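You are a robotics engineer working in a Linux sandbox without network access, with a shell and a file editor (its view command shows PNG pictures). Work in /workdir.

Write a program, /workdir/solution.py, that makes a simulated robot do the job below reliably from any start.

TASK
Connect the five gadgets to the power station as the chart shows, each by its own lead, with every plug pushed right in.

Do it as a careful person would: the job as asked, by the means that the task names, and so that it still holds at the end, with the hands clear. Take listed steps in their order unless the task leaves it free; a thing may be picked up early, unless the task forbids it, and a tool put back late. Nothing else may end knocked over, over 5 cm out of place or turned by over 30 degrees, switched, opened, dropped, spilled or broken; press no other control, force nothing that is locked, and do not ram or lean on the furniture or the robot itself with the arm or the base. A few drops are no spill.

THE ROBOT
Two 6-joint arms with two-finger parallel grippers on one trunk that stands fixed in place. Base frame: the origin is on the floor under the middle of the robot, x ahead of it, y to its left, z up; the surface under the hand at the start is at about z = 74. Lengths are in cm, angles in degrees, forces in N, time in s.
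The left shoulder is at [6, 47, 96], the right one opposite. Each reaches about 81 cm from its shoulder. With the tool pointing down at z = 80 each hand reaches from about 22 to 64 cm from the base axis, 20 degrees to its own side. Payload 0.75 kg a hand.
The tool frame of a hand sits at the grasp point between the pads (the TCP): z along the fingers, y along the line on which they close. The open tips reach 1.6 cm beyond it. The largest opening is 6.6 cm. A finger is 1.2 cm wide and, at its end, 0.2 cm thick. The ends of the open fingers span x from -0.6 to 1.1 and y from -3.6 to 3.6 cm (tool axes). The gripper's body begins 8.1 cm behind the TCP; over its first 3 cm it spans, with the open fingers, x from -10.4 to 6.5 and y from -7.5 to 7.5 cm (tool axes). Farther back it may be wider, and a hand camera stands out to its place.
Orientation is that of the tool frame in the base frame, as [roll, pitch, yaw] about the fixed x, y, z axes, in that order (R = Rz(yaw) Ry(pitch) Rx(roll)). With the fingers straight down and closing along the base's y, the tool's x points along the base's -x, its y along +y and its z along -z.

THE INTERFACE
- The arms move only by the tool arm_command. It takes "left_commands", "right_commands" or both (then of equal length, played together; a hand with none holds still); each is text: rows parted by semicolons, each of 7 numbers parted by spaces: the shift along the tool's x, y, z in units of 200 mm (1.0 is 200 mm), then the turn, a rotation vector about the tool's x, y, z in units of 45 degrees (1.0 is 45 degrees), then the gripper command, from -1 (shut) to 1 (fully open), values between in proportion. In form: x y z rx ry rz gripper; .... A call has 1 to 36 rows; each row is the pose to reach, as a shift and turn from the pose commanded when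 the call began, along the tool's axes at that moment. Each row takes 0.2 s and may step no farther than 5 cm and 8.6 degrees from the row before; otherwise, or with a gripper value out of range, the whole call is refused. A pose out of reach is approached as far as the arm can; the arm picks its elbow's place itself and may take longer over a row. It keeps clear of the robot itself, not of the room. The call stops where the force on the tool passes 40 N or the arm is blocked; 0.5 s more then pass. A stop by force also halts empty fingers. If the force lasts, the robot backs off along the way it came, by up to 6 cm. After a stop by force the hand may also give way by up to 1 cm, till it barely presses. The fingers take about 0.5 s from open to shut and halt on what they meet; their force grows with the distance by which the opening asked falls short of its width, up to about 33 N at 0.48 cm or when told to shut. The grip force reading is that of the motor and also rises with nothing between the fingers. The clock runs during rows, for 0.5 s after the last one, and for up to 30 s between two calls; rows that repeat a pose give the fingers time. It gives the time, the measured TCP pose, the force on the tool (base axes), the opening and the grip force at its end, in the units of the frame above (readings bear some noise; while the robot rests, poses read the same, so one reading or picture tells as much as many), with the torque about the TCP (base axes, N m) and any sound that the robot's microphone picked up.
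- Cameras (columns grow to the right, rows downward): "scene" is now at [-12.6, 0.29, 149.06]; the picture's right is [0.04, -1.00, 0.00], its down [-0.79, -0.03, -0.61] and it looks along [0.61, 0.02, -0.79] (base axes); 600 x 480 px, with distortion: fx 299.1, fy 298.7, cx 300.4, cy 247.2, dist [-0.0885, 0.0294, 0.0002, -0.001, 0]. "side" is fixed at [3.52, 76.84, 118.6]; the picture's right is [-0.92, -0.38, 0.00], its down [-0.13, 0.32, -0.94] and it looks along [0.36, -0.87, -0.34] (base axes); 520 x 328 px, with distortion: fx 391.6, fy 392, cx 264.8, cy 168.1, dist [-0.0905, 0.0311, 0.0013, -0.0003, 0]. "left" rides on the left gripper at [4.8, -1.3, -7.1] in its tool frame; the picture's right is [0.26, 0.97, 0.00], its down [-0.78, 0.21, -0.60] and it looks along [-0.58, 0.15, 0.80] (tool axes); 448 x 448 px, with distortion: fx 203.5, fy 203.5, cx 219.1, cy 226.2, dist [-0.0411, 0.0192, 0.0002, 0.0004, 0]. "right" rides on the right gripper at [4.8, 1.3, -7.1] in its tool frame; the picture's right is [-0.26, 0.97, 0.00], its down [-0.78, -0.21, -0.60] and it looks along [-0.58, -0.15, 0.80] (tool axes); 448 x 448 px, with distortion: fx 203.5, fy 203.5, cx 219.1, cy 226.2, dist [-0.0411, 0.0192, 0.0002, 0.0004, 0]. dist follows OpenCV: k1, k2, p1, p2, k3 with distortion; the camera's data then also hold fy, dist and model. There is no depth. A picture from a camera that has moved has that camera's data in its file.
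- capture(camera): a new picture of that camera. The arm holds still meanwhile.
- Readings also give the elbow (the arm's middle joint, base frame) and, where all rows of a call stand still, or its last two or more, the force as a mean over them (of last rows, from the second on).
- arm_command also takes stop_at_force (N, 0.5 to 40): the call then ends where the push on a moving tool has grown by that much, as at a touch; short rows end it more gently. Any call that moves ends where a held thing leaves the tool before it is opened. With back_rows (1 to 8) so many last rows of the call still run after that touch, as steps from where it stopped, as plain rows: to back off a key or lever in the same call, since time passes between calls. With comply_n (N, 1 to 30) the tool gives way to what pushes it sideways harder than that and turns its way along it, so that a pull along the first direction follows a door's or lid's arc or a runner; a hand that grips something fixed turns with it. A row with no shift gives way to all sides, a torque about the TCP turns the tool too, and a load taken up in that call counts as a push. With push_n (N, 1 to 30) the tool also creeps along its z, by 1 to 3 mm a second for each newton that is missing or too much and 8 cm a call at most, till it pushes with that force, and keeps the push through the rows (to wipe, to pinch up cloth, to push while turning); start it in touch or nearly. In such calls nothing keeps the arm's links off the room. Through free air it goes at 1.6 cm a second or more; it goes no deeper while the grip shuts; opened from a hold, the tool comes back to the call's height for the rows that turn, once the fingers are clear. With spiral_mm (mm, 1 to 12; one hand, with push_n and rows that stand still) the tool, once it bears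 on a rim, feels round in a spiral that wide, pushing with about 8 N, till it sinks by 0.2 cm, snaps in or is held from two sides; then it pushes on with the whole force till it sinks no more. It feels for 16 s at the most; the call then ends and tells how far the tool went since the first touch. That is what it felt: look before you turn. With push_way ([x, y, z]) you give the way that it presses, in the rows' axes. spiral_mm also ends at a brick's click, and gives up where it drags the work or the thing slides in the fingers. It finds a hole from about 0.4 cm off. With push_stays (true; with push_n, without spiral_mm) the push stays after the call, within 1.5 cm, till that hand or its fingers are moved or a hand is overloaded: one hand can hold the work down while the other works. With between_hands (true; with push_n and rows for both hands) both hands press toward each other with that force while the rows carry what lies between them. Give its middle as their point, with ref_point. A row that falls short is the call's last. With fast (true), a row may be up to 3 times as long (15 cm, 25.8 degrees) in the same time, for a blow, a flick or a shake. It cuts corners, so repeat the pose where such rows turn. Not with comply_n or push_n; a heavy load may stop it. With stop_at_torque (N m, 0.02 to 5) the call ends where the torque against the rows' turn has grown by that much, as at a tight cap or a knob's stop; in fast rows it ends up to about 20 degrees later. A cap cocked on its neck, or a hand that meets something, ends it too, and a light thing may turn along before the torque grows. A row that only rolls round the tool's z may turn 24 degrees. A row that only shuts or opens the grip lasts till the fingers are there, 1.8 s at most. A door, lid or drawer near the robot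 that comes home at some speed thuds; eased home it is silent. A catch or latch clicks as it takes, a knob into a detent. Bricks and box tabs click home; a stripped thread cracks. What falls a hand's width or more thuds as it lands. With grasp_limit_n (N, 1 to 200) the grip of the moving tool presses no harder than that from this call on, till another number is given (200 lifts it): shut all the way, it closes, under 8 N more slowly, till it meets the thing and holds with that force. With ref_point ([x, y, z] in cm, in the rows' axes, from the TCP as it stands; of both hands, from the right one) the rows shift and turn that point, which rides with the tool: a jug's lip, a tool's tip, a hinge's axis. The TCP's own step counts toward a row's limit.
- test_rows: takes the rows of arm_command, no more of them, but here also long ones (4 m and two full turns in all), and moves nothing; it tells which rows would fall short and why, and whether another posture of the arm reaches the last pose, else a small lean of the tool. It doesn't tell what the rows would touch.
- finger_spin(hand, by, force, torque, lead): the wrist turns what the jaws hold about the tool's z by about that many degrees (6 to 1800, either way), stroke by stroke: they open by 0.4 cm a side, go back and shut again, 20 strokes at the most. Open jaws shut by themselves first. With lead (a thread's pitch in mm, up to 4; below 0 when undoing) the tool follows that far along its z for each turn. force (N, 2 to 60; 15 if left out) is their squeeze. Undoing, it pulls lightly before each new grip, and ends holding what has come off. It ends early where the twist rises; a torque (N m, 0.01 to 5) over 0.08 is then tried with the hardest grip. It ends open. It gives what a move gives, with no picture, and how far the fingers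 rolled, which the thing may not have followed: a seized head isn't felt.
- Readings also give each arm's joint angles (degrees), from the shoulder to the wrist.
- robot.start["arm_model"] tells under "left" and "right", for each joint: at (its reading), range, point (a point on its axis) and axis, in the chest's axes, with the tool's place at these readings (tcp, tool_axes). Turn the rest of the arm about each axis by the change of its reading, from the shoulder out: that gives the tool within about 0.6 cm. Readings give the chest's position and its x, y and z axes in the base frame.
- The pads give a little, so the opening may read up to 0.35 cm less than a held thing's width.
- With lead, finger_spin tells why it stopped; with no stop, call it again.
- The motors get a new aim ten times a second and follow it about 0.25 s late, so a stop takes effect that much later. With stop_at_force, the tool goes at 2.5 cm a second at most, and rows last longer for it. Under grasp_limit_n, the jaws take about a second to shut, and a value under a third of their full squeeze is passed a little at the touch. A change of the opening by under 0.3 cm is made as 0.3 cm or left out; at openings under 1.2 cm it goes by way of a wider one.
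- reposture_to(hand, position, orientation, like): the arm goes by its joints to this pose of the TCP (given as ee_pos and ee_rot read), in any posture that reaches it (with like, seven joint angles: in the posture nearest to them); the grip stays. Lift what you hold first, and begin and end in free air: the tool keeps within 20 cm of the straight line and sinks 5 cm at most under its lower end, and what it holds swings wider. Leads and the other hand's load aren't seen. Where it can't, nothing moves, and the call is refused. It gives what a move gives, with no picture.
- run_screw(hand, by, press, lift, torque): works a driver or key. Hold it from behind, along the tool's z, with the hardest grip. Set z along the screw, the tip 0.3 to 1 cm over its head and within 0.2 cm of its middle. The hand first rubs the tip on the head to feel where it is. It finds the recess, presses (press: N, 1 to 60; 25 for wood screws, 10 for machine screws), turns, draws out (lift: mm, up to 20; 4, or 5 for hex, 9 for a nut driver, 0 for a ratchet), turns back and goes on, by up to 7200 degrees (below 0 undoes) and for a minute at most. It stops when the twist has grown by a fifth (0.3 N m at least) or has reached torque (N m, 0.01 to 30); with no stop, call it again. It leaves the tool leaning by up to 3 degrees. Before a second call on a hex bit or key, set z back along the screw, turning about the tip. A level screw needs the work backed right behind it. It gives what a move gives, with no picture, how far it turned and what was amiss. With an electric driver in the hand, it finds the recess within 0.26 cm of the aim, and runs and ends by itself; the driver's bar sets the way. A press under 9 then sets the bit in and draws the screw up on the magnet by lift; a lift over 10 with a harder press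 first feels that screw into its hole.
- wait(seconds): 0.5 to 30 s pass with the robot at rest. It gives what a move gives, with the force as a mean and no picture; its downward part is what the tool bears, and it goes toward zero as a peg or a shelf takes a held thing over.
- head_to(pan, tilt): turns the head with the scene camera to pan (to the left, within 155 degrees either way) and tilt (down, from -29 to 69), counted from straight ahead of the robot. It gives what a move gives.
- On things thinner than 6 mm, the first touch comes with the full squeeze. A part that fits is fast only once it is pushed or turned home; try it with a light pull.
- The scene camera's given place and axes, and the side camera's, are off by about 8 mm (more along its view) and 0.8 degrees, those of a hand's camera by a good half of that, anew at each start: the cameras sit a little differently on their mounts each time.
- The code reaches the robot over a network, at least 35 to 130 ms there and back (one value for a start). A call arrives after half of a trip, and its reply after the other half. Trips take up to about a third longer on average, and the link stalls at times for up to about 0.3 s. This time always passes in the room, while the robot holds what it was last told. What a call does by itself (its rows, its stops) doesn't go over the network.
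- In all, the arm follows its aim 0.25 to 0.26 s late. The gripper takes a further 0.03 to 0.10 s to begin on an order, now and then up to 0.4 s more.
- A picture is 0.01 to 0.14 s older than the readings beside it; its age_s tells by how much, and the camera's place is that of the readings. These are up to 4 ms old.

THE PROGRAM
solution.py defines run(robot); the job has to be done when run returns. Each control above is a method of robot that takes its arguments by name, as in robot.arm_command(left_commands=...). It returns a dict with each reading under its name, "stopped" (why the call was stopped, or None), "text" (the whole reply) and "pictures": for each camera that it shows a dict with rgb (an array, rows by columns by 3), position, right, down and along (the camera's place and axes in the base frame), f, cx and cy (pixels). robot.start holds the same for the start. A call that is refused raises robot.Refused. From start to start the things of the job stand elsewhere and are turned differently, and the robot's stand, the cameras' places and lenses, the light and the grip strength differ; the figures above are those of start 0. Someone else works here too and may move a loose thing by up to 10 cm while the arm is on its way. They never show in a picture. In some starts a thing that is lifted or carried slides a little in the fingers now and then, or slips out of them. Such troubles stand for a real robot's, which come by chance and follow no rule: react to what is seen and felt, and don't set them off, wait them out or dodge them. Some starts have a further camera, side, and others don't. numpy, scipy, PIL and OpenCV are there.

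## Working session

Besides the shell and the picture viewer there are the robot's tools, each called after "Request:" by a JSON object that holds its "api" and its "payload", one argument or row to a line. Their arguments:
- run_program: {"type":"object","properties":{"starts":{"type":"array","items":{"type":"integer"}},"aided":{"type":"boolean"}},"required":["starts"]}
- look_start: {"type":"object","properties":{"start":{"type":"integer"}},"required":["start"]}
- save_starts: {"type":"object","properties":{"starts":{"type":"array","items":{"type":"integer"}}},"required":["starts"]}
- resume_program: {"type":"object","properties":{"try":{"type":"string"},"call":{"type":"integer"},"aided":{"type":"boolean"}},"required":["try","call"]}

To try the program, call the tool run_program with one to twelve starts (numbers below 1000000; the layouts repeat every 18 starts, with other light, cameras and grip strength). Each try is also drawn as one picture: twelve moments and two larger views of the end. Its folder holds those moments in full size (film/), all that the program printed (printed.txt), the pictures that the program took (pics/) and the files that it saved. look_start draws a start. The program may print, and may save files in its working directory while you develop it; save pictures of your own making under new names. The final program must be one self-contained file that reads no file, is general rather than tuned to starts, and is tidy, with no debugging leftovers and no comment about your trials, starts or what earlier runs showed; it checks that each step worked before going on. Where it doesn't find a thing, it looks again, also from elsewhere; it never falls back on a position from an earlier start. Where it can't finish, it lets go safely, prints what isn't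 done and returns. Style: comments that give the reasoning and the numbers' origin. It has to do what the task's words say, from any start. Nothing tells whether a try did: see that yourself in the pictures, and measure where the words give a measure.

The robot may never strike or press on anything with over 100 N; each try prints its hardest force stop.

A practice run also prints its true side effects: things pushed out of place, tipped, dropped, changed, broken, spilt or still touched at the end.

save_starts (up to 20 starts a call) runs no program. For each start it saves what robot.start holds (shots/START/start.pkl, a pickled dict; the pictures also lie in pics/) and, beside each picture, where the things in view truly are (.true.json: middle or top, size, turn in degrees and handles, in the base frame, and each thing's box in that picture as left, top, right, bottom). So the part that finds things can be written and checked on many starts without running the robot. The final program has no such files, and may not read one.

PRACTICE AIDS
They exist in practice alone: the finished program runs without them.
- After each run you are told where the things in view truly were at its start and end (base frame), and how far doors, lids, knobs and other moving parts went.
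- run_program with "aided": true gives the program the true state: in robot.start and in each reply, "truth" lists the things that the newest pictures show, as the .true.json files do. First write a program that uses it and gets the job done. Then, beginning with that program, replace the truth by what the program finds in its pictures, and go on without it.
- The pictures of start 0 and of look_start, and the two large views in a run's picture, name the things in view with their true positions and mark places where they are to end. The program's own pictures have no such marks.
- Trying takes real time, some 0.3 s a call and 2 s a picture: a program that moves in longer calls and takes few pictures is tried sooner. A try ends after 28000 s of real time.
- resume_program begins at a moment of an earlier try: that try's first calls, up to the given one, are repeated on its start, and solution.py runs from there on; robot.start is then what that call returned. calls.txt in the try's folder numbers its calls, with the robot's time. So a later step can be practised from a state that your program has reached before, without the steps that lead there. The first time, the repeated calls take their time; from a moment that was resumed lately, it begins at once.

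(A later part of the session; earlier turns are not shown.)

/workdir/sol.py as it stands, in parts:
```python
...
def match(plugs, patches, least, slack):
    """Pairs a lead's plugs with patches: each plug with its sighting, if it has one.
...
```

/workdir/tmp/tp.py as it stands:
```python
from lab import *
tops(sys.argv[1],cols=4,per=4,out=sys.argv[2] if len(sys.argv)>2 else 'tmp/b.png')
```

View /workdir/tmp/a.png

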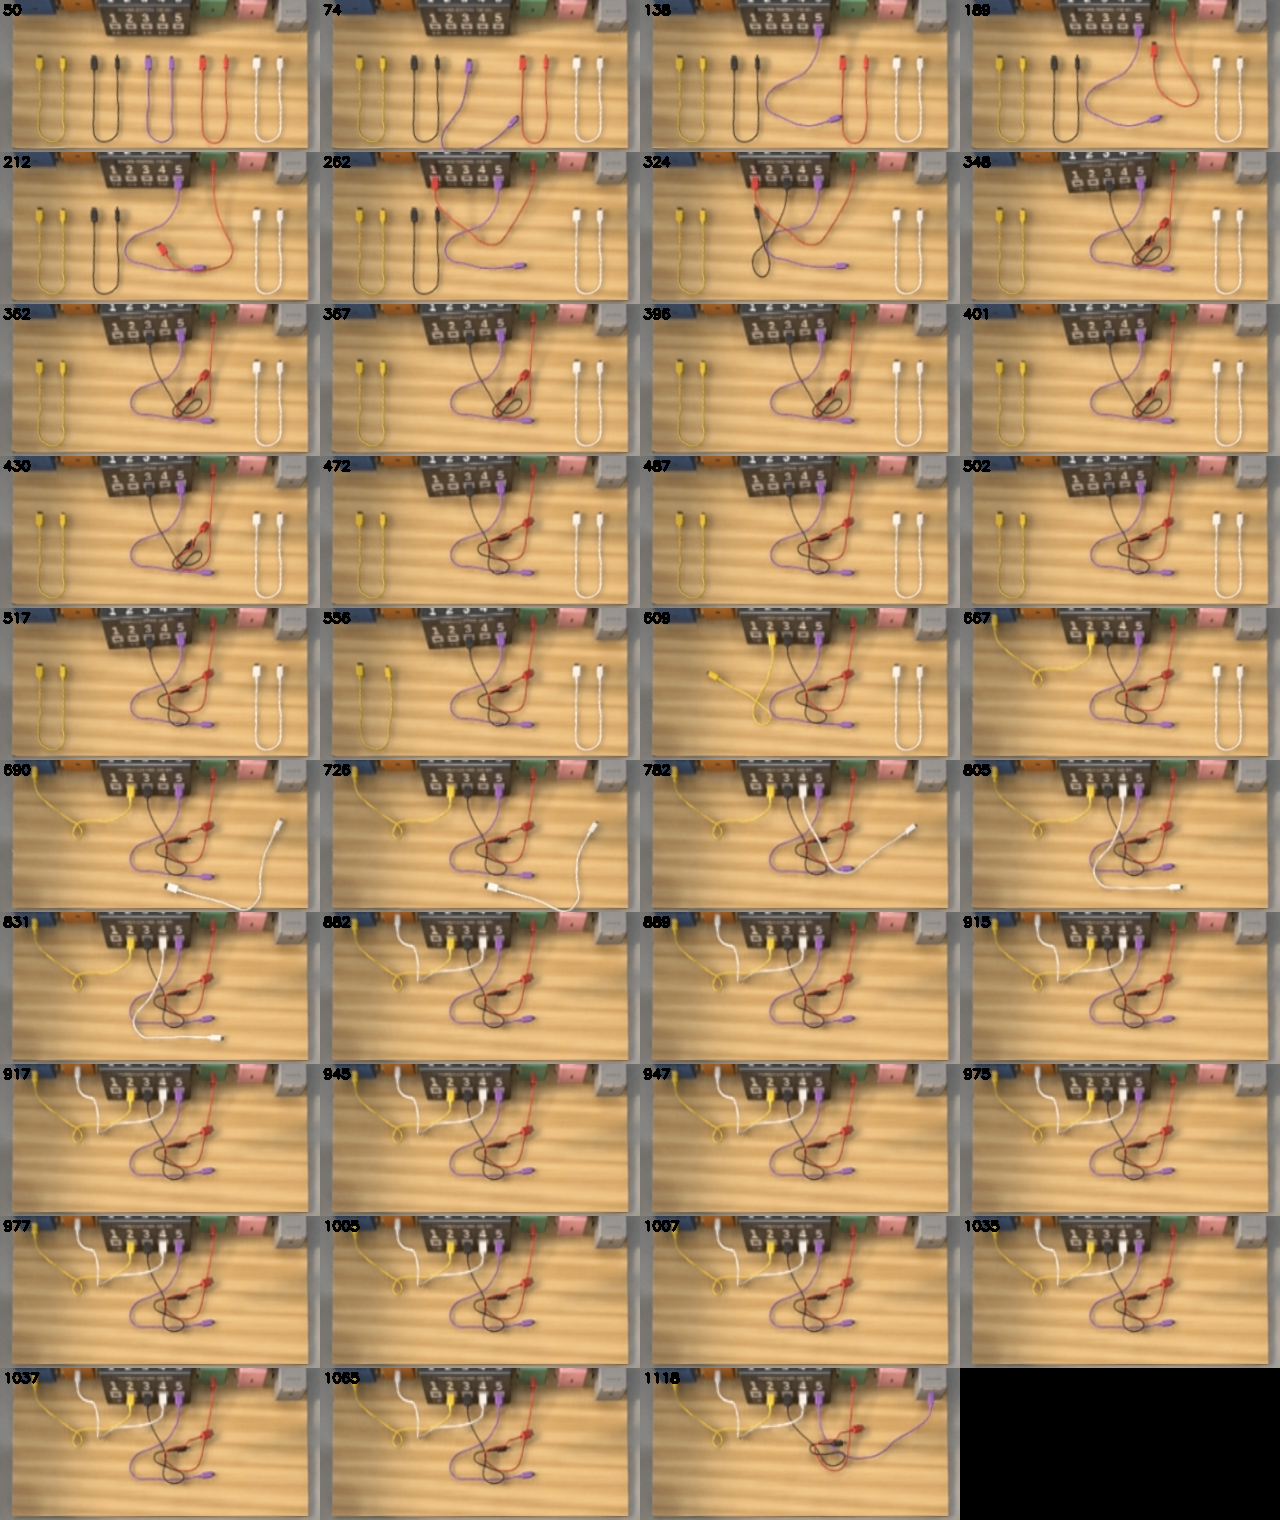

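View /workdir/tmp/b.png

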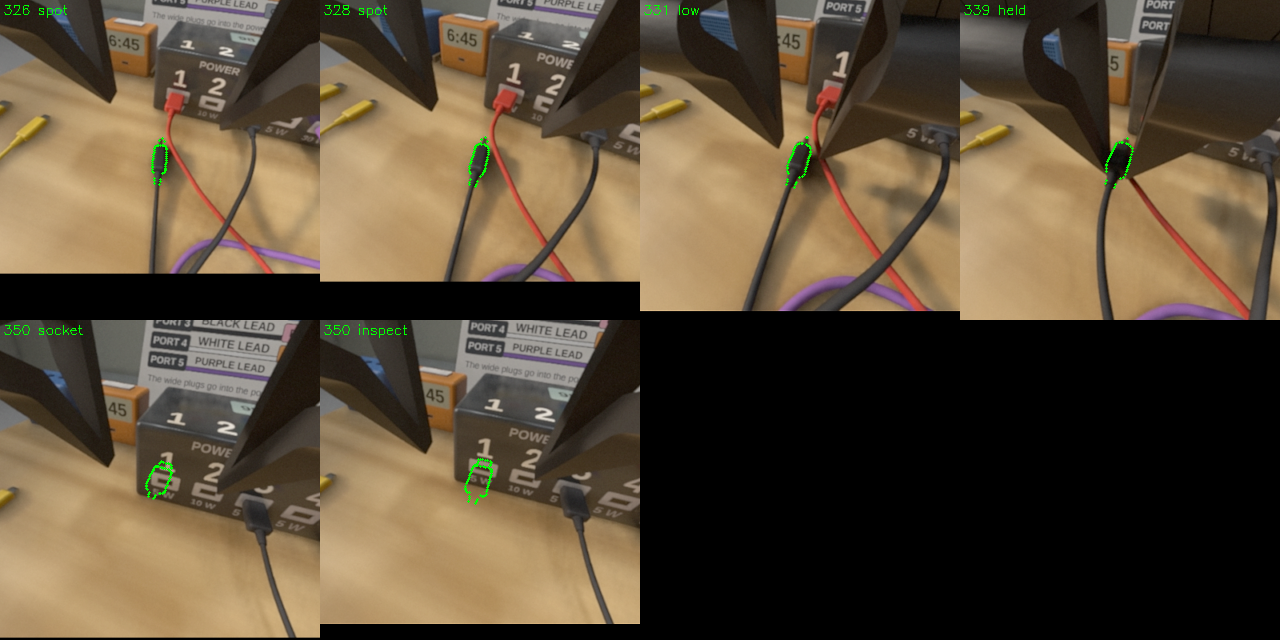

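```bash
cd /workdir; ./py tmp/tp.py 024_start7; grep -v "nudge\|patch\|push" runs/024_start7/log.txt | awk -F'[][]' '$2>=415 && $2<=470' | cut -c1-200
```

```text
[416] CK {}
[418] overview 254 354
[418] housing station 77 84
[418] housing speaker 35 42
[418] housing clock 46 62
[418] housing fan 34 42
[418] housing night light 28 42
[418] housing battery 18 38
[418] survey yew 1,30 -180 | yef 0,24 179 | blb -18,-34 -91 | whw 1,-24 1 | whf 1,-30 -2 | puf -11,-10 -86 B [38.6  3.6] 0
[420] board 71 104 [ 0.23 -0.14  0.11 -0.08 -0.31 -0.25]
[420] spot err [-19.63 -44.36   0.  ] 75 90 [74.9, 76.1]
[423] overview 256 354
[423] housing station 76 84
[423] housing speaker 35 42
[423] housing clock 44 62
[423] housing fan 34 42
[423] housing night light 31 42
[423] housing battery 21 38
[423] survey yew 1,30 -180 | yef 0,24 179 | blb -18,-34 -91 | whw 1,-24 1 | whf 1,-30 -2 | puf -11,-10 -86 B [38.6  3.6] 0
[425] board 92 128 [ 0.21 -0.14  0.1  -0.09 -0.3  -0.21]
[425] spot err [-19.63 -44.36   0.  ] 75 90 [74.9, 76.1]
[428] board 71 87 [-0.09 -0.03  0.09 -0.1  -0.03 -0.04]
[428] spot err [-19.63 -44.36   0.  ] 75 90 [74.9, 76.1]
[430] board 105 138 [ 0.01 -0.05  0.02 -0.11  0.03  0.01]
[430] spot err [-0.08 -0.06 -0.01] 0 90 [74.9, 76.1]
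[432] board 115 133 [-0.03  0.01 -0.01 -0.08  0.13 -0.07]
[432] spot err [-0.12 -0.04 -0.01] 0 90 [74.9, 76.1]
[432] carry black small plug left 15 [ -5. -10.   0. -30.] room 3.23 cost 2.22
[434] board 125 154 [-0.01  0.04 -0.   -0.03  0.06 -0.  ]
[434] spot err [-0.1  -0.01 -0.01] -1 90 [74.9, 76.1]
[434] cords black small plug 9 1.02
[437] low 30 46 [ 0.03 -0.01  0.01 -1.47 -0.62 -0.  ] err [-0.1  -0.01 -0.01] -1 90 [74.9, 76.1]
[443] grip 0.16 -0.13 -0.13 1.4 1.13
[445] held 8 15 31 17.7 [-0.03  0.01  0.    0.   -0.01  0.04] err [-0.98 -0.18 -0.29] 4.2
[446] heard: pop
[450] CK {}
[453] overview 229 354
[453] housing station 54 84
[453] housing speaker 35 42
[453] housing clock 45 62
[453] housing fan 33 42
[453] housing night light 30 42
[453] housing battery 21 38
[453] survey yew 1,30 -180 | yef 0,24 179 | blb -18,-29 -94 | whw 1,-24 1 | whf 1,-30 -2 | puf -11,-10 -86 B [38.6  3.6] 0
[455] board 42 131 [ 0.04 -0.13  0.04 -0.22  0.02  0.12]
[455] socket 98 107 [-1.03 -0.57 -0.03 -0.27  0.07  3.05] [0.02 0.01 0.03]
[455] inspect red wide plug 7 53 0.03
[458] board 46 114 [-0.13  0.09  0.04  0.14  0.25 -0.32]
[458] socket 27 39 [-0.39  0.02  0.13 -0.09  0.03 -0.33] [0.05 0.03 0.05]
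[458] inspect red small plug 22 42 0.02
[461] board 21 113 [-0.06 -0.03 -0.06 -0.04  0.34 -0.08]
[461] Setback the board is not where it was
[462] CK {}
[464] overview 225 354
[464] housing station 56 84
[464] housing speaker 34 42
[464] housing clock 47 62
[464] housing fan 32 42
[464] housing night light 28 42
[464] housing battery 20 38
[464] survey rew 1,-9 22 | yew 1,30 -180 | yef 0,24 179 | blb -18,-29 -94 | whw 1,-24 1 | whf 1,-30 -2 | puf -11,-10 -86 B [38.6  3.6] 0
[466] board 21 115 [-0.05 -0.03 -0.06 -0.04  0.33 -0.03]
[466] Setback the board is not where it was
[467] CK {}
[469] overview 224 354
[469] housing station 53 84
[469] housing speaker 35 42
[469] housing clock 47 62
[469] housing fan 33 42
[469] housing night light 31 42
[469] housing battery 20 38
[469] survey rew 1,-9 22 | yew 1,30 -180 | yef 0,24 179 | blb -18,-29 -94 | whw 1,-24 1 | whf 1,-30 -2 | puf -11,-10 -86 B [38.6  3.6] 0
```

View /workdir/tmp/b.png

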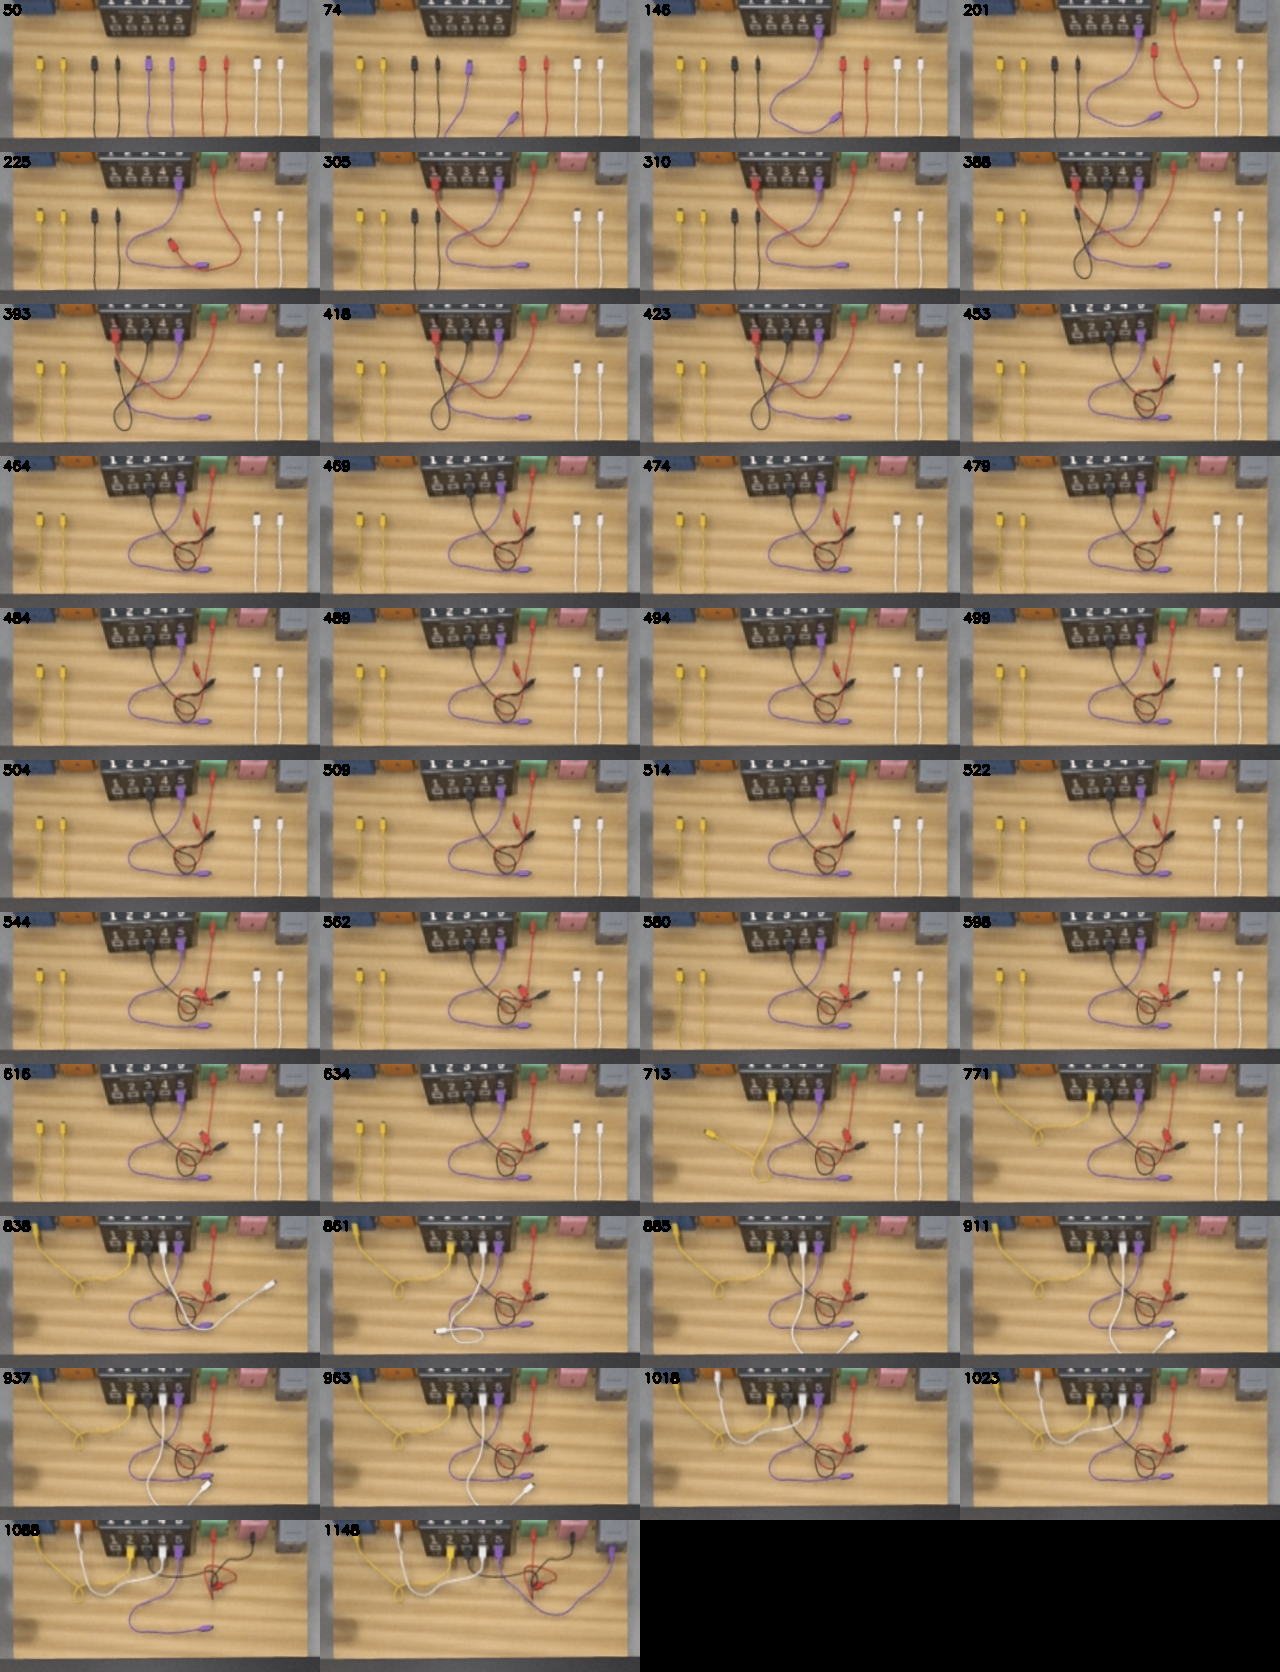

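```bash
cd /workdir; ./py tmp/tp.py 024_start6; cp tmp/b.png tmp/a.png; ./py tmp/tp.py 024_start5; grep -h "carry\|direct\|Setback\|result\|cords" runs/024_start6/log.txt | cut -c1-130
```

```text
[51] carry purple small plug left 15 [-15.  -7.   0.   0.] room 3.25 cost 1.47
[53] cords purple small plug 0 4.62
[74] direct purple wide plug left 36 3.48
[83] cords purple wide plug 0 2.01
[134] result purple wide plug stuck err [ 0.55  0.18 -0.21] 5.1
[146] result purple wide plug home err [ 0.58  0.2  -0.31] -4.2
[155] direct red small plug right 18 0.6
[164] cords red small plug 0 5.19
[216] result red small plug home err [ 0.09  0.11 -0.07] 2.0
[223] carry red wide plug right 15 [-8. -3.  0.  0.] room 3.35 cost 1.23
[225] cords red wide plug 0 2.61
[246] direct red wide plug left 15 0.03
[255] cords red wide plug 0 3.24
[295] result red wide plug home err [ 0.2   0.07 -0.07] 0.1
[304] direct black wide plug left 15 0.04
[313] cords black wide plug 0 5.4
[356] result black wide plug home err [ 0.23  0.14 -0.15] -0.8
[363] carry black small plug left 15 [ -8.   -8.5   0.  -15. ] room 2.93 cost 1.97
[365] cords black small plug 8 0.74
[374] Setback the fingers closed to 1.21 cm on the black small plug
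[381] carry black small plug left 15 [ -8.   -8.5   0.  -15. ] room 2.93 cost 2.0
[383] cords black small plug 1 1.46
[405] direct black small plug right 15 0.0
[416] cords black small plug 0 1.16
[468] result black small plug home err [-0.25  0.21  0.03] 0.1
[475] direct yellow wide plug left 15 0.0
[484] cords yellow wide plug 0 5.18
[528] result yellow wide plug stuck err [ 0.52  0.08 -0.01] 10.1
[533] result yellow wide plug stuck err [1.64 0.07 0.24] 21.7
[536] Setback the yellow wide plug did not go into its socket
[546] direct yellow wide plug left 15 0.0
[555] cords yellow wide plug 0 inf
[594] result yellow wide plug home err [ 0.19  0.13 -0.1 ] -1.8
[601] direct yellow small plug left 15 0.0
[610] cords yellow small plug 0 inf
[646] result yellow small plug home err [ 0.68  0.02 -0.09] 0.0
[653] carry white wide plug right 15 [-8.   0.5  0.  45. ] room 2.29 cost 4.97
[655] cords white wide plug 0 4.79
[676] direct white wide plug left 22 1.56
[685] cords white wide plug 0 2.78
[703] Setback the white wide plug slid in the fingers
[714] direct white wide plug left 22 1.65
[723] cords white wide plug 0 2.78
[751] Setback the white wide plug slid in the fingers
[762] direct white wide plug left 21 1.72
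[771] cords white wide plug 0 2.78
[832] result white wide plug home err [ 0.19  0.26 -0.19] 0.1
[839] carry white small plug right 15 [-15.    5.5   0.   45. ] room 2.72 cost 3.21
[841] cords white small plug 0 1.21
[863] carry white small plug right 15 [-10.   -7.5   0.    0. ] room 2.84 cost 2.67
[866] cords white small plug 0 0.73
[882] Setback the white small plug stood on its edge
[888] Setback the white small plug is out of reach
[893] Setback the white small plug is out of reach
[898] Setback the white small plug is out of reach
[903] Setback the white small plug is out of reach
[908] Setback the white small plug is out of reach
[913] carry purple small plug left 15 [-10.  -8.   0.   0.] room 3.19 cost 1.13
[915] cords purple small plug 0 3.48
[937] direct purple small plug right 15 0.0
[946] cords purple small plug 0 3.75
[984] result purple small plug home err [-0.11  0.39  0.14] 0.3
```

View /workdir/tmp/a.png

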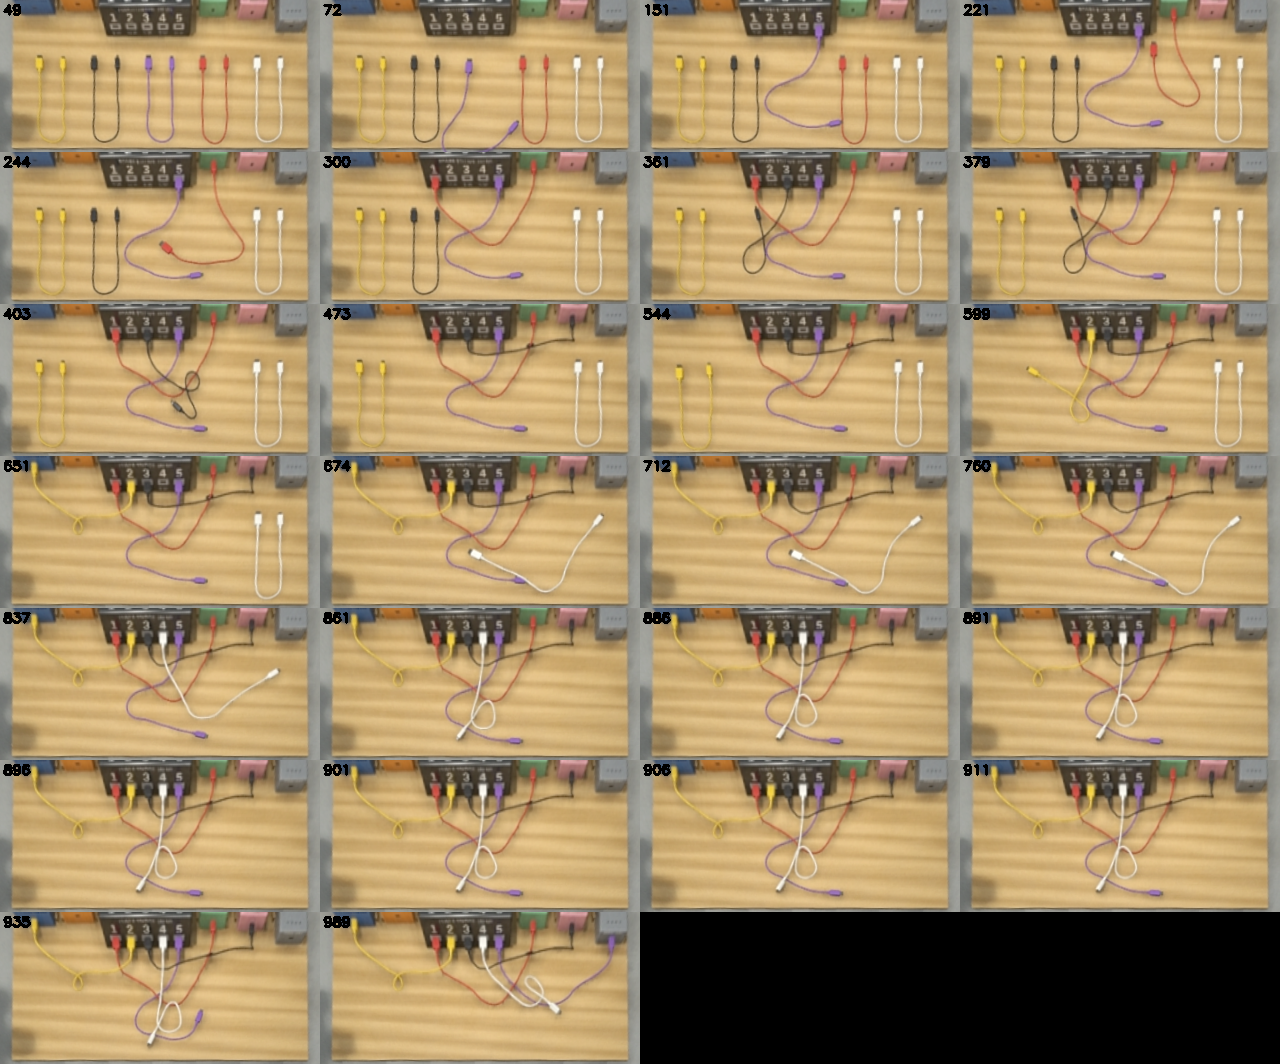

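View /workdir/tmp/b.png

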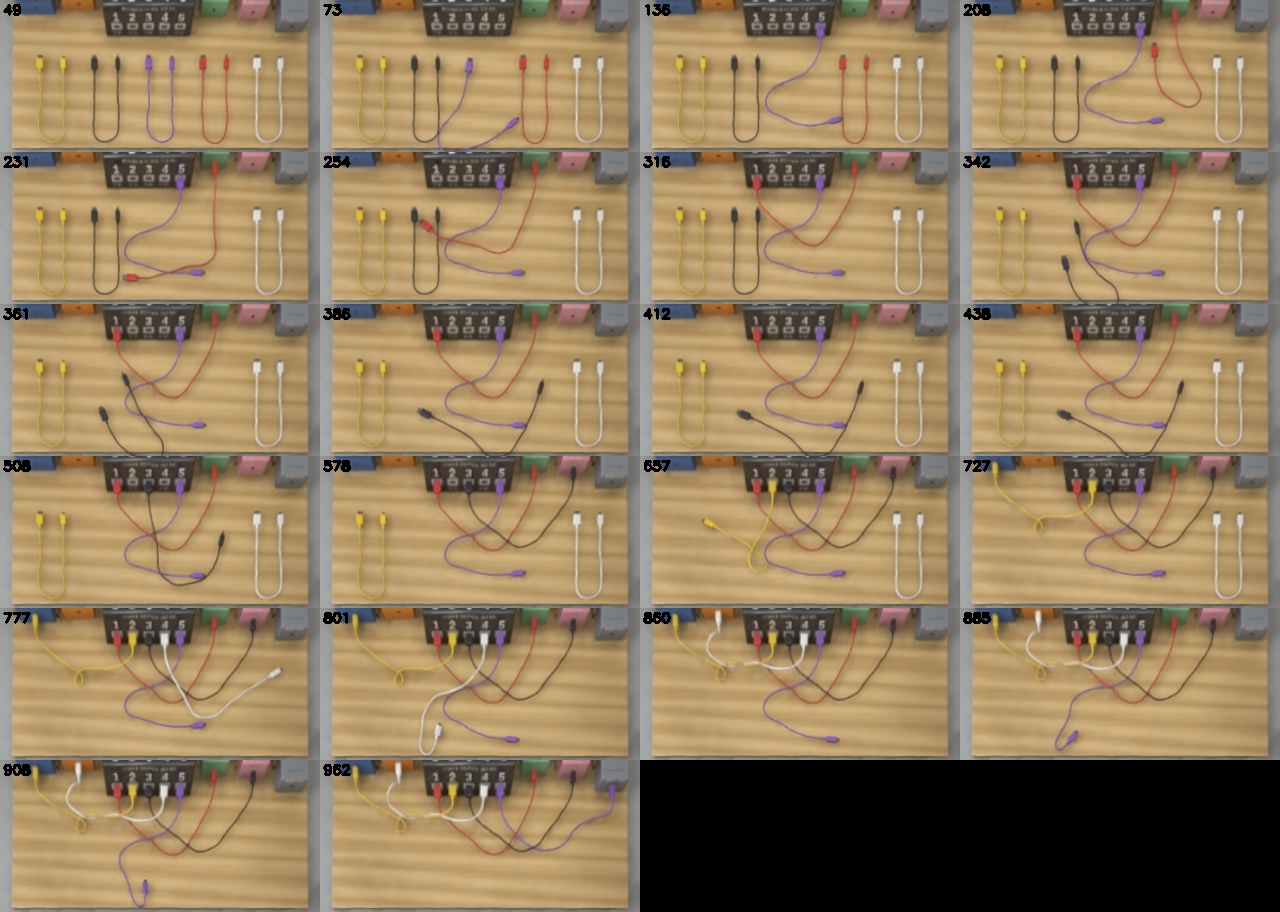

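```bash
cd /workdir; for r in runs/024_start*; do echo $r; grep -B3 "slid in\|fan is not" $r/log.txt | grep -v "nudge\|^--" | cut -c1-150; done; echo; cat runs/024_start*/log.txt | grep " held " | python3 -c "
import sys,re
for l in sys.stdin:
    m=re.match(r'\[(\d+)\] held (\d+) (\d+) (\d+) ([\d.]+) .*err \[(.*)\] (\S+)',l)
    if not m: continue
    e=[float(x) for x in m[6].split()]
    if float(m[5])>3 or abs(float(m[7]))>4 or abs(e[2])>0.35: print(m[1],m[2],m[3],m[4],'px',m[5],e,m[7])
"
```

```text
runs/024_start0
[128] socket 3 25 [-0.1  -0.05 -0.22 -0.01 -0.07 -0.18] [0.13 0.04 0.04]
[128] Setback the fan is not where it was
runs/024_start1
[463] socket 52 61 [ 0.09  0.02  0.09 -0.06 -0.46 -0.32] [0.07 0.02 0.02]
[463] held 19 28 41 7.38 [-0.   -0.01 -0.    0.    0.06 -0.13] err [-0.2  -0.01 -0.09] -7.5
[463] Setback the red wide plug slid in the fingers
[547] socket 32 34 [ 0.11 -0.03 -0.   -0.36 -0.15 -0.35] [0.04 0.02 0.02]
[547] held 13 26 37 4.24 [ 0.01  0.01  0.   -0.02 -0.01  0.16] err [ 0.07  0.01 -0.11] 0.0
[547] Setback the yellow wide plug slid in the fingers
[718] socket 30 34 [ 0.22  0.11 -0.03 -0.07  0.06  0.06] [0.06 0.02 0.03]
[718] held 10 20 31 4.09 [ 0.01  0.01  0.    0.01 -0.02  0.25] err [ 0.1   0.03 -0.08] 0.1
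[718] Setback the white wide plug slid in the fingers
runs/024_start12
[651] socket 32 32 [ 0.16 -0.16 -0.19 -0.11 -0.28 -0.5 ] [0.06 0.02 0.03]
[651] held 26 35 39 4.5 [-0.01 -0.01 -0.   -0.01 -0.06 -0.47] err [-0.02 -0.07 -0.09] -5.0
[651] Setback the white wide plug slid in the fingers
runs/024_start5
runs/024_start6
[703] socket 28 30 [ 0.14  0.08 -0.09 -0.01 -0.1  -0.01] [0.07 0.02 0.03]
[703] held 14 26 37 5.06 [ 0.01 -0.03  0.   -0.01  0.    0.71] err [-0.05  0.23 -0.21] -1.3
[703] Setback the white wide plug slid in the fingers
[751] socket 29 29 [ 0.22  0.11 -0.13 -0.03  0.2   0.15] [0.06 0.02 0.03]
[751] held 11 20 31 14.32 [ 0.    0.02  0.    0.01 -0.03  0.35] err [-0.02  0.26 -0.17] 0.4
[751] Setback the white wide plug slid in the fingers
runs/024_start7

168 19 25 30 px 3.34 [0.2, -0.06, -0.21] -0.2
171 20 24 30 px 3.53 [0.17, -0.05, -0.28] -0.2
569 13 20 32 px 5.44 [-0.02, -0.02, -0.21] -3.7
574 19 25 31 px 5.79 [-0.04, -0.04, -0.22] -3.4
646 10 12 31 px 6.25 [0.24, 0.41, -0.1] -1.8
651 18 16 33 px 10.8 [0.47, 0.14, -0.19] 0.3
453 6 27 43 px 26.62 [0.34, -0.13, -0.56] 22.0
458 19 24 41 px 8.21 [-0.19, 0.05, -0.09] -8.9
463 19 28 41 px 7.38 [-0.2, -0.01, -0.09] -7.5
539 21 27 45 px 3.22 [-0.14, -0.01, 0.04] 2.1
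547 13 26 37 px 4.24 [0.07, 0.01, -0.11] 0.0
712 20 22 37 px 3.85 [0.07, -0.02, -0.1] -1.8
716 17 19 38 px 4.25 [0.07, 0.04, -0.02] -1.0
718 10 20 31 px 4.09 [0.1, 0.03, -0.08] 0.1
748 20 22 38 px 4.8 [0.04, -0.01, -0.09] -1.5
752 13 18 38 px 3.86 [0.12, 0.02, -0.09] -1.1
754 18 21 31 px 3.64 [0.07, 0.02, -0.02] 0.1
756 16 24 31 px 4.36 [0.12, 0.12, -0.07] 0.2
858 14 13 31 px 11.21 [0.1, 0.21, -0.04] 0.2
860 18 15 29 px 10.88 [0.01, 0.25, -0.01] -0.0
213 21 26 31 px 3.03 [0.15, -0.01, -0.07] 0.1
398 17 32 37 px 3.88 [0.24, 0.08, -0.11] -3.1
402 21 29 37 px 3.49 [0.15, 0.06, -0.18] -3.3
463 24 26 30 px 3.24 [0.08, 0.1, -0.06] -1.0
651 26 35 39 px 4.5 [-0.02, -0.07, -0.09] -5.0
791 21 23 33 px 5.0 [0.36, 0.11, -0.32] 3.1
283 30 33 43 px 3.46 [0.23, 0.12, -0.13] 0.1
377 11 19 27 px 4.86 [-0.31, -0.08, -0.03] 2.1
461 19 23 36 px 2.26 [0.04, -0.06, -0.47] 0.9
477 15 17 32 px 0.73 [0.26, -0.06, -0.36] -0.1
607 24 27 41 px 3.6 [0.35, 0.05, -0.18] 0.1
612 23 24 35 px 3.61 [0.37, 0.06, -0.26] 0.5
266 16 26 45 px 3.51 [-0.04, 0.12, -0.2] 0.2
696 18 20 37 px 15.92 [-0.13, 0.17, -0.09] 0.0
703 14 26 37 px 5.06 [-0.05, 0.23, -0.21] -1.3
734 17 20 38 px 15.57 [-0.19, 0.2, -0.13] -0.2
741 12 16 39 px 14.71 [-0.07, 0.29, -0.14] -1.2
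746 10 16 31 px 5.54 [-0.09, 0.29, -0.12] 0.5
751 11 20 31 px 14.32 [-0.02, 0.26, -0.17] 0.4
782 12 20 37 px 10.33 [-0.1, 0.3, -0.13] -0.2
789 19 21 38 px 3.19 [0.03, 0.24, -0.14] 0.3
793 17 25 31 px 3.79 [0.01, 0.28, -0.16] -1.1
798 21 23 31 px 3.54 [-0.0, 0.29, -0.14] 0.1
926 12 28 41 px 4.52 [0.07, 0.36, -0.25] 3.4
181 21 25 29 px 3.17 [0.26, 0.11, -0.19] -0.0
247 31 34 47 px 0.3 [0.33, 0.13, -0.23] 5.3
254 29 37 47 px 1.18 [0.21, -0.09, -0.26] 5.4
259 31 30 38 px 0.48 [0.11, 0.01, -0.33] 5.3
264 31 30 38 px 0.6 [0.11, -0.01, -0.33] 5.5
445 8 15 31 px 17.7 [-0.98, -0.18, -0.29] 4.2
793 16 18 36 px 8.34 [0.13, 0.05, 0.13] 0.3
797 14 13 36 px 25.53 [0.02, 0.03, -0.24] 0.1
1061 19 22 28 px 1.0 [0.35, 0.16, -0.2] 4.6
```

```bash
cd /workdir; cat tmp/pushes.py; python3 tmp/pushes.py '024*'; grep -v "patch" runs/024_start6/log.txt | awk -F'[][]' '$2>=505 && $2<=534' | cut -c1-130 | grep -v nudge
```

```text
import re,sys,glob
for pat in sys.argv[1:]:
  for f in sorted(glob.glob(f'/workdir/runs/{pat}/log.txt')):
    print(f.split('/')[-2]); cur=[]; side=''
    for l in open(f):
        w=l.replace('[',' ').replace(']',' ').split()
        if len(w)<2: continue
        if w[1]=='direct': side=w[5][0]+w[6]
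        if w[1]=='aim': cur=[]; aim=f'{w[2][:2]}{w[3][0]} {side:4s} dz{w[5]:5s} p{w[6][0]}'
        if w[1]=='push': cur.append((int(w[2]),*map(float,w[3:9])))
        if w[1]=='result':
            g=[c for c in cur if c[0]<=8]; h=[c for c in cur if c[0]>8]
            print(f'{w[0]:>4s}',aim,w[5][:4],'|',' '.join(f'{c[0]}:{c[1]:.2f}' for c in g[1:][-3:]),f'({g[-1][2]:+.2f},{g[-1][3]:+.2f}) |',' '.join(f'{c[0]}:{c[1]:.2f}' for c in h),f'({cur[-1][2]:+.2f},{cur[-1][3]:+.2f})')
024_start0
 189 res r15  dz0     p- home | 4:0.38 6:0.46 8:0.63 (+0.06,+0.03) | 15:0.74 18:1.12 (+0.03,+0.16)
 271 rew l15  dz0     p- home | 4:0.47 6:0.52 8:0.54 (-0.02,+0.06) | 15:0.80 18:1.22 (-0.01,+0.03)
 346 blw l15  dz0     p- home | 4:0.29 6:0.39 8:0.43 (-0.07,+0.06) | 15:0.60 18:1.06 (+0.02,+0.09)
 407 bls r15  dz0     p- home | 4:0.31 6:0.43 8:0.58 (+0.05,+0.07) | 15:1.00 (+0.05,+0.06)
 466 yew l15  dz0     p- home | 4:0.28 6:0.35 8:0.38 (-0.09,+0.04) | 15:0.62 18:1.05 (-0.02,+0.07)
 530 yes l15  dz0     p- home | 4:0.42 6:0.48 8:0.57 (-0.10,-0.04) | 15:0.67 18:0.99 (-0.03,+0.06)
 595 whw r15  dz0     p- home | 4:-0.22 6:-0.18 8:-0.15 (+0.10,-0.22) | 15:0.02 18:0.07 21:0.10 24:0.69 (-0.16,+0.18)
 670 whs l15  dz0     p- home | 4:0.30 6:0.34 8:0.41 (+0.04,-0.05) | 15:0.52 18:0.92 (+0.04,+0.01)
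 729 puw r15  dz0     p- home | 4:0.10 6:0.15 8:0.27 (+0.04,+0.11) | 15:0.41 18:0.81 (+0.01,+0.12)
 780 pus r15  dz0     p- home | 4:0.20 6:0.24 8:0.31 (-0.01,+0.02) | 15:0.50 18:0.82 (+0.04,+0.07)
024_start1
 133 puw l37  dz0     p- home | 4:0.85 6:0.88 8:0.93 (-0.00,-0.17) | 15:1.17 18:1.23 21:1.64 (+0.12,+0.05)
 184 res r22  dz0     p- home | 4:0.49 6:0.62 8:0.73 (+0.10,+0.04) | 15:0.86 18:1.21 (+0.07,+0.12)
 257 rew l15  dz0     p- home | 4:0.41 6:0.51 8:0.62 (+0.02,+0.07) | 15:0.73 18:1.17 (+0.08,+0.06)
 319 blw l16  dz0     p- home | 4:0.38 6:0.45 8:0.48 (-0.06,+0.04) | 15:0.65 18:0.71 21:1.10 (+0.04,+0.08)
 604 yew l15  dz0     p- home | 8:1.09 8:1.53 8:1.62 (+0.31,-0.06) | 15:1.73 18:2.05 (+0.30,-0.07)
 662 yes l15  dz0     p- home | 4:0.44 6:0.49 8:0.57 (-0.06,+0.02) | 15:0.68 18:1.00 (+0.01,+0.02)
 777 whw l19  dz0     p- home | 4:0.11 6:0.26 8:0.33 (+0.07,+0.03) | 15:0.53 18:0.75 21:0.98 (+0.13,+0.01)
 877 whs l16  dz0     p- home | 4:0.37 6:0.42 8:0.46 (+0.01,-0.02) | 15:0.64 18:0.99 (+0.07,+0.01)
1113 pus r15  dz0     p- home | 4:0.30 6:0.37 8:0.41 (+0.00,-0.05) | 15:0.57 18:0.93 (+0.05,+0.08)
024_start12
 179 puw r15  dz0     p- home | 4:0.35 6:0.44 8:0.56 (+0.02,+0.02) | 15:0.65 18:1.05 (-0.01,+0.05)
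 236 res r15  dz0     p- home | 4:0.50 6:0.70 8:0.83 (+0.00,+0.03) | 15:1.22 (+0.02,+0.08)
 310 rew l23  dz0     p- home | 4:0.26 6:0.30 8:0.33 (-0.03,+0.03) | 15:0.53 18:0.96 (+0.04,+0.09)
 432 blw r17  dz0     p- home | 4:0.23 6:0.33 8:0.42 (+0.05,+0.01) | 15:0.47 18:0.52 21:0.55 24:1.03 (-0.05,+0.22)
 482 bls r15  dz0     p- home | 4:0.40 6:0.55 8:0.69 (+0.03,+0.02) | 15:0.82 18:1.20 (+0.05,+0.14)
 555 yes l15  dz0     p- home | 4:0.28 6:0.33 8:0.39 (-0.05,+0.06) | 15:0.54 18:0.88 (-0.00,+0.06)
 619 yew l37  dz0     p- home | 4:0.20 6:0.20 8:0.22 (+0.08,-0.01) | 15:0.23 18:0.57 21:0.99 (+0.21,+0.01)
 712 whw r15  dz0     p- home | 4:-0.05 6:-0.03 8:0.01 (+0.10,-0.11) | 15:0.34 18:0.42 21:0.85 (-0.03,-0.06)
 810 whs l17  dz0     p- home | 4:0.37 6:0.39 8:0.41 (-0.01,+0.01) | 15:0.63 18:0.98 (+0.14,+0.05)
 860 pus r15  dz0     p- home | 4:0.21 6:0.27 8:0.31 (-0.04,-0.04) | 15:0.45 18:0.88 (-0.00,+0.13)
024_start5
 131 puw r15  dz0     p- home | 4:0.46 6:0.55 8:0.70 (+0.06,-0.03) | 15:0.77 18:0.83 21:1.22 (-0.03,+0.02)
 203 res r15  dz0     p- home | 4:0.27 6:0.42 8:0.54 (+0.12,+0.10) | 15:0.64 18:0.94 (+0.09,+0.16)
 311 rew l22  dz0     p- home | 4:0.35 6:0.58 8:0.62 (-0.02,+0.01) | 15:0.79 18:1.12 (+0.09,+0.01)
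 503 blw r27  dz0     p- home | 4:0.26 6:0.36 8:0.42 (+0.05,-0.01) | 15:0.55 18:0.96 (+0.01,+0.02)
 573 bls r15  dz0     p- home | 4:0.60 6:0.78 8:0.86 (+0.08,-0.05) | 15:0.90 18:1.34 (+0.07,+0.07)
 652 yew l33  dz0     p- home | 4:0.41 6:0.54 8:0.55 (-0.06,-0.10) | 15:0.74 18:0.78 21:1.21 (+0.03,-0.08)
 722 yes l15  dz0     p- home | 4:0.36 6:0.44 8:0.49 (+0.02,-0.03) | 15:0.62 18:0.98 (+0.02,+0.14)
 772 whw r15  dz0     p- home | 4:-0.02 6:0.12 8:0.16 (+0.08,+0.05) | 15:0.35 18:0.64 (-0.03,+0.05)
 855 whs l18  dz0     p- home | 4:0.36 6:0.41 8:0.48 (-0.00,-0.00) | 15:0.59 18:0.88 (+0.10,+0.08)
 957 pus r15  dz0     p- home | 4:0.33 6:0.34 8:0.39 (-0.05,-0.04) | 15:0.60 18:0.97 (+0.01,+0.06)
024_start6
 134 puw l36  dz0     p- stuc | 4:0.31 6:0.31 8:0.32 (-0.17,-0.05) | 15:0.32 18:0.38 21:0.34 24:0.79 27:0.96 (+0.22,+0.35)
 146 puw l36  dz0     p- home | 4:0.97 6:1.05 8:1.14 (-0.09,-0.08) | 15:0.32 18:0.38 21:0.34 24:0.79 27:0.96 15:1.15 18:1.55 (-0.02,-0.04)
 216 res r18  dz0     p- home | 4:0.52 6:0.63 8:0.73 (+0.04,+0.02) | 15:0.89 18:0.89 21:0.94 24:0.91 27:1.40 (+0.01,+0.20)
 295 rew l15  dz0     p- home | 4:0.32 6:0.39 8:0.42 (-0.01,-0.07) | 15:0.61 18:1.10 (+0.07,+0.12)
 356 blw l15  dz0     p- home | 4:0.21 6:0.28 8:0.31 (-0.02,+0.04) | 15:0.51 18:0.57 21:0.95 (+0.03,+0.07)
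 468 bls r15  dz0     p- home | 4:0.37 6:0.53 8:0.58 (-0.00,+0.08) | 15:0.81 18:1.25 (-0.03,+0.21)
 528 yew l15  dz0     p- stuc | 4:0.17 6:0.35 8:0.38 (-0.03,-0.12) | 15:0.52 18:0.70 (-0.04,+0.79)
 533 yew l15  dz0     p- stuc | 6:0.35 8:0.38 0:1.77 (-0.10,+1.11) | 15:0.52 18:0.70 (-0.10,+1.11)
 594 yew l15  dz0     p- home | 4:0.24 6:0.29 8:0.35 (+0.00,-0.01) | 15:0.50 18:0.77 21:0.96 (+0.06,+0.02)
 646 yes l15  dz0     p- home | 4:0.32 6:0.41 8:0.47 (-0.03,+0.03) | 15:0.86 (+0.04,+0.09)
 832 whw l21  dz0     p- home | 4:0.02 6:0.04 8:0.03 (-0.03,+0.03) | 15:0.36 18:0.86 (+0.07,+0.06)
 984 pus r15  dz0     p- home | 4:0.33 6:0.38 8:0.48 (+0.04,-0.00) | 15:0.55 18:0.91 (+0.05,+0.12)
024_start7
 141 puw l26  dz0     p- home | 6:0.40 8:0.61 8:0.63 (-0.06,+0.03) | 15:0.70 18:0.80 21:1.18 (+0.09,+0.02)
 196 res r15  dz0     p- home | 4:0.35 6:0.44 8:0.58 (+0.08,+0.04) | 15:0.72 18:1.09 (-0.09,+0.08)
 300 rew l15  dz0     p- home | 4:0.46 6:0.53 8:0.64 (-0.04,+0.06) | 15:0.71 18:0.74 21:0.83 24:1.26 (-0.03,+0.05)
 383 blw l15  dz0     p- home | 4:0.31 6:0.39 8:0.54 (-0.07,+0.11) | 15:0.60 18:1.05 (-0.02,+0.12)
 708 yew l15  dz0     p- home | 8:1.12 8:1.32 8:1.39 (+0.24,-0.07) | 15:1.82 (+0.26,-0.06)
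 766 yes l15  dz0     p- home | 4:0.35 6:0.46 8:0.60 (-0.10,-0.02) | 15:0.82 (-0.05,+0.05)
 833 whw r27  dz0     p- home | 4:0.13 6:0.18 8:0.22 (-0.07,+0.02) | 15:0.47 18:0.89 (-0.06,+0.02)
1013 whs l15  dz0     p- home | 4:0.20 6:0.35 8:0.43 (-0.03,+0.02) | 15:0.54 18:0.64 21:0.93 (+0.03,+0.01)
1083 bls r15  dz0     p- home | 4:0.55 6:0.76 8:0.84 (-0.03,+0.02) | 15:1.28 (-0.05,+0.03)
1143 pus r15  dz0     p- home | 4:0.18 6:0.24 8:0.28 (+0.00,-0.02) | 15:0.41 18:0.81 (+0.04,+0.09)
[509] socket 26 28 [ 0.12  0.01 -0.03  0.14 -0.31 -0.98] [0.05 0.02 0.03]
[509] held 28 29 37 0.63 [ 0.   -0.    0.    0.02 -0.12  0.02] err [ 0.25  0.11 -0.15] -0.2
[518] aim yellow wide plug 0 -0.06 [8.07 6.81 3.07] 1.58 err [ 0.22  0.11 -0.14] -0.1
[519] push 0 [ 0.13 -0.1  -0.03] [ 0.24 -0.13 -0.08]
[520] push 2 [ 0.14 -0.1  -0.03] [ 0.06 -0.54 -0.03]
[521] push 4 [ 0.17 -0.06 -0.06] [ 0.15 -0.44 -0.4 ]
[522] push 6 [ 0.35 -0.03 -0.13] [ 0.13  0.07 -0.21]
[523] push 8 [ 0.38 -0.03 -0.12] [ 0.14  0.06 -0.01]
[524] push 15 [ 0.52  0.02 -0.06] [ 0.13  0.06 -0.11]
[525] STOP stopped in row 5 (left hand): the force on the tool passed its limit at 40 N (the readings
[526] STOP stopped in row 3 (left hand): the force on the tool passed its limit at 40 N (the readings
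[526] push 18 [ 0.7  -0.04  0.79] [-1.32 -1.91 -0.57]
[528] result yellow wide plug stuck err [ 0.52  0.08 -0.01] 10.1
[531] STOP stopped in row 2 (left hand): the force on the tool passed its limit at 40 N (the readings
[531] push 0 [ 1.77 -0.1   1.11] [-2.08 -1.64 -0.27]
[533] result yellow wide plug stuck err [1.64 0.07 0.24] 21.7
```

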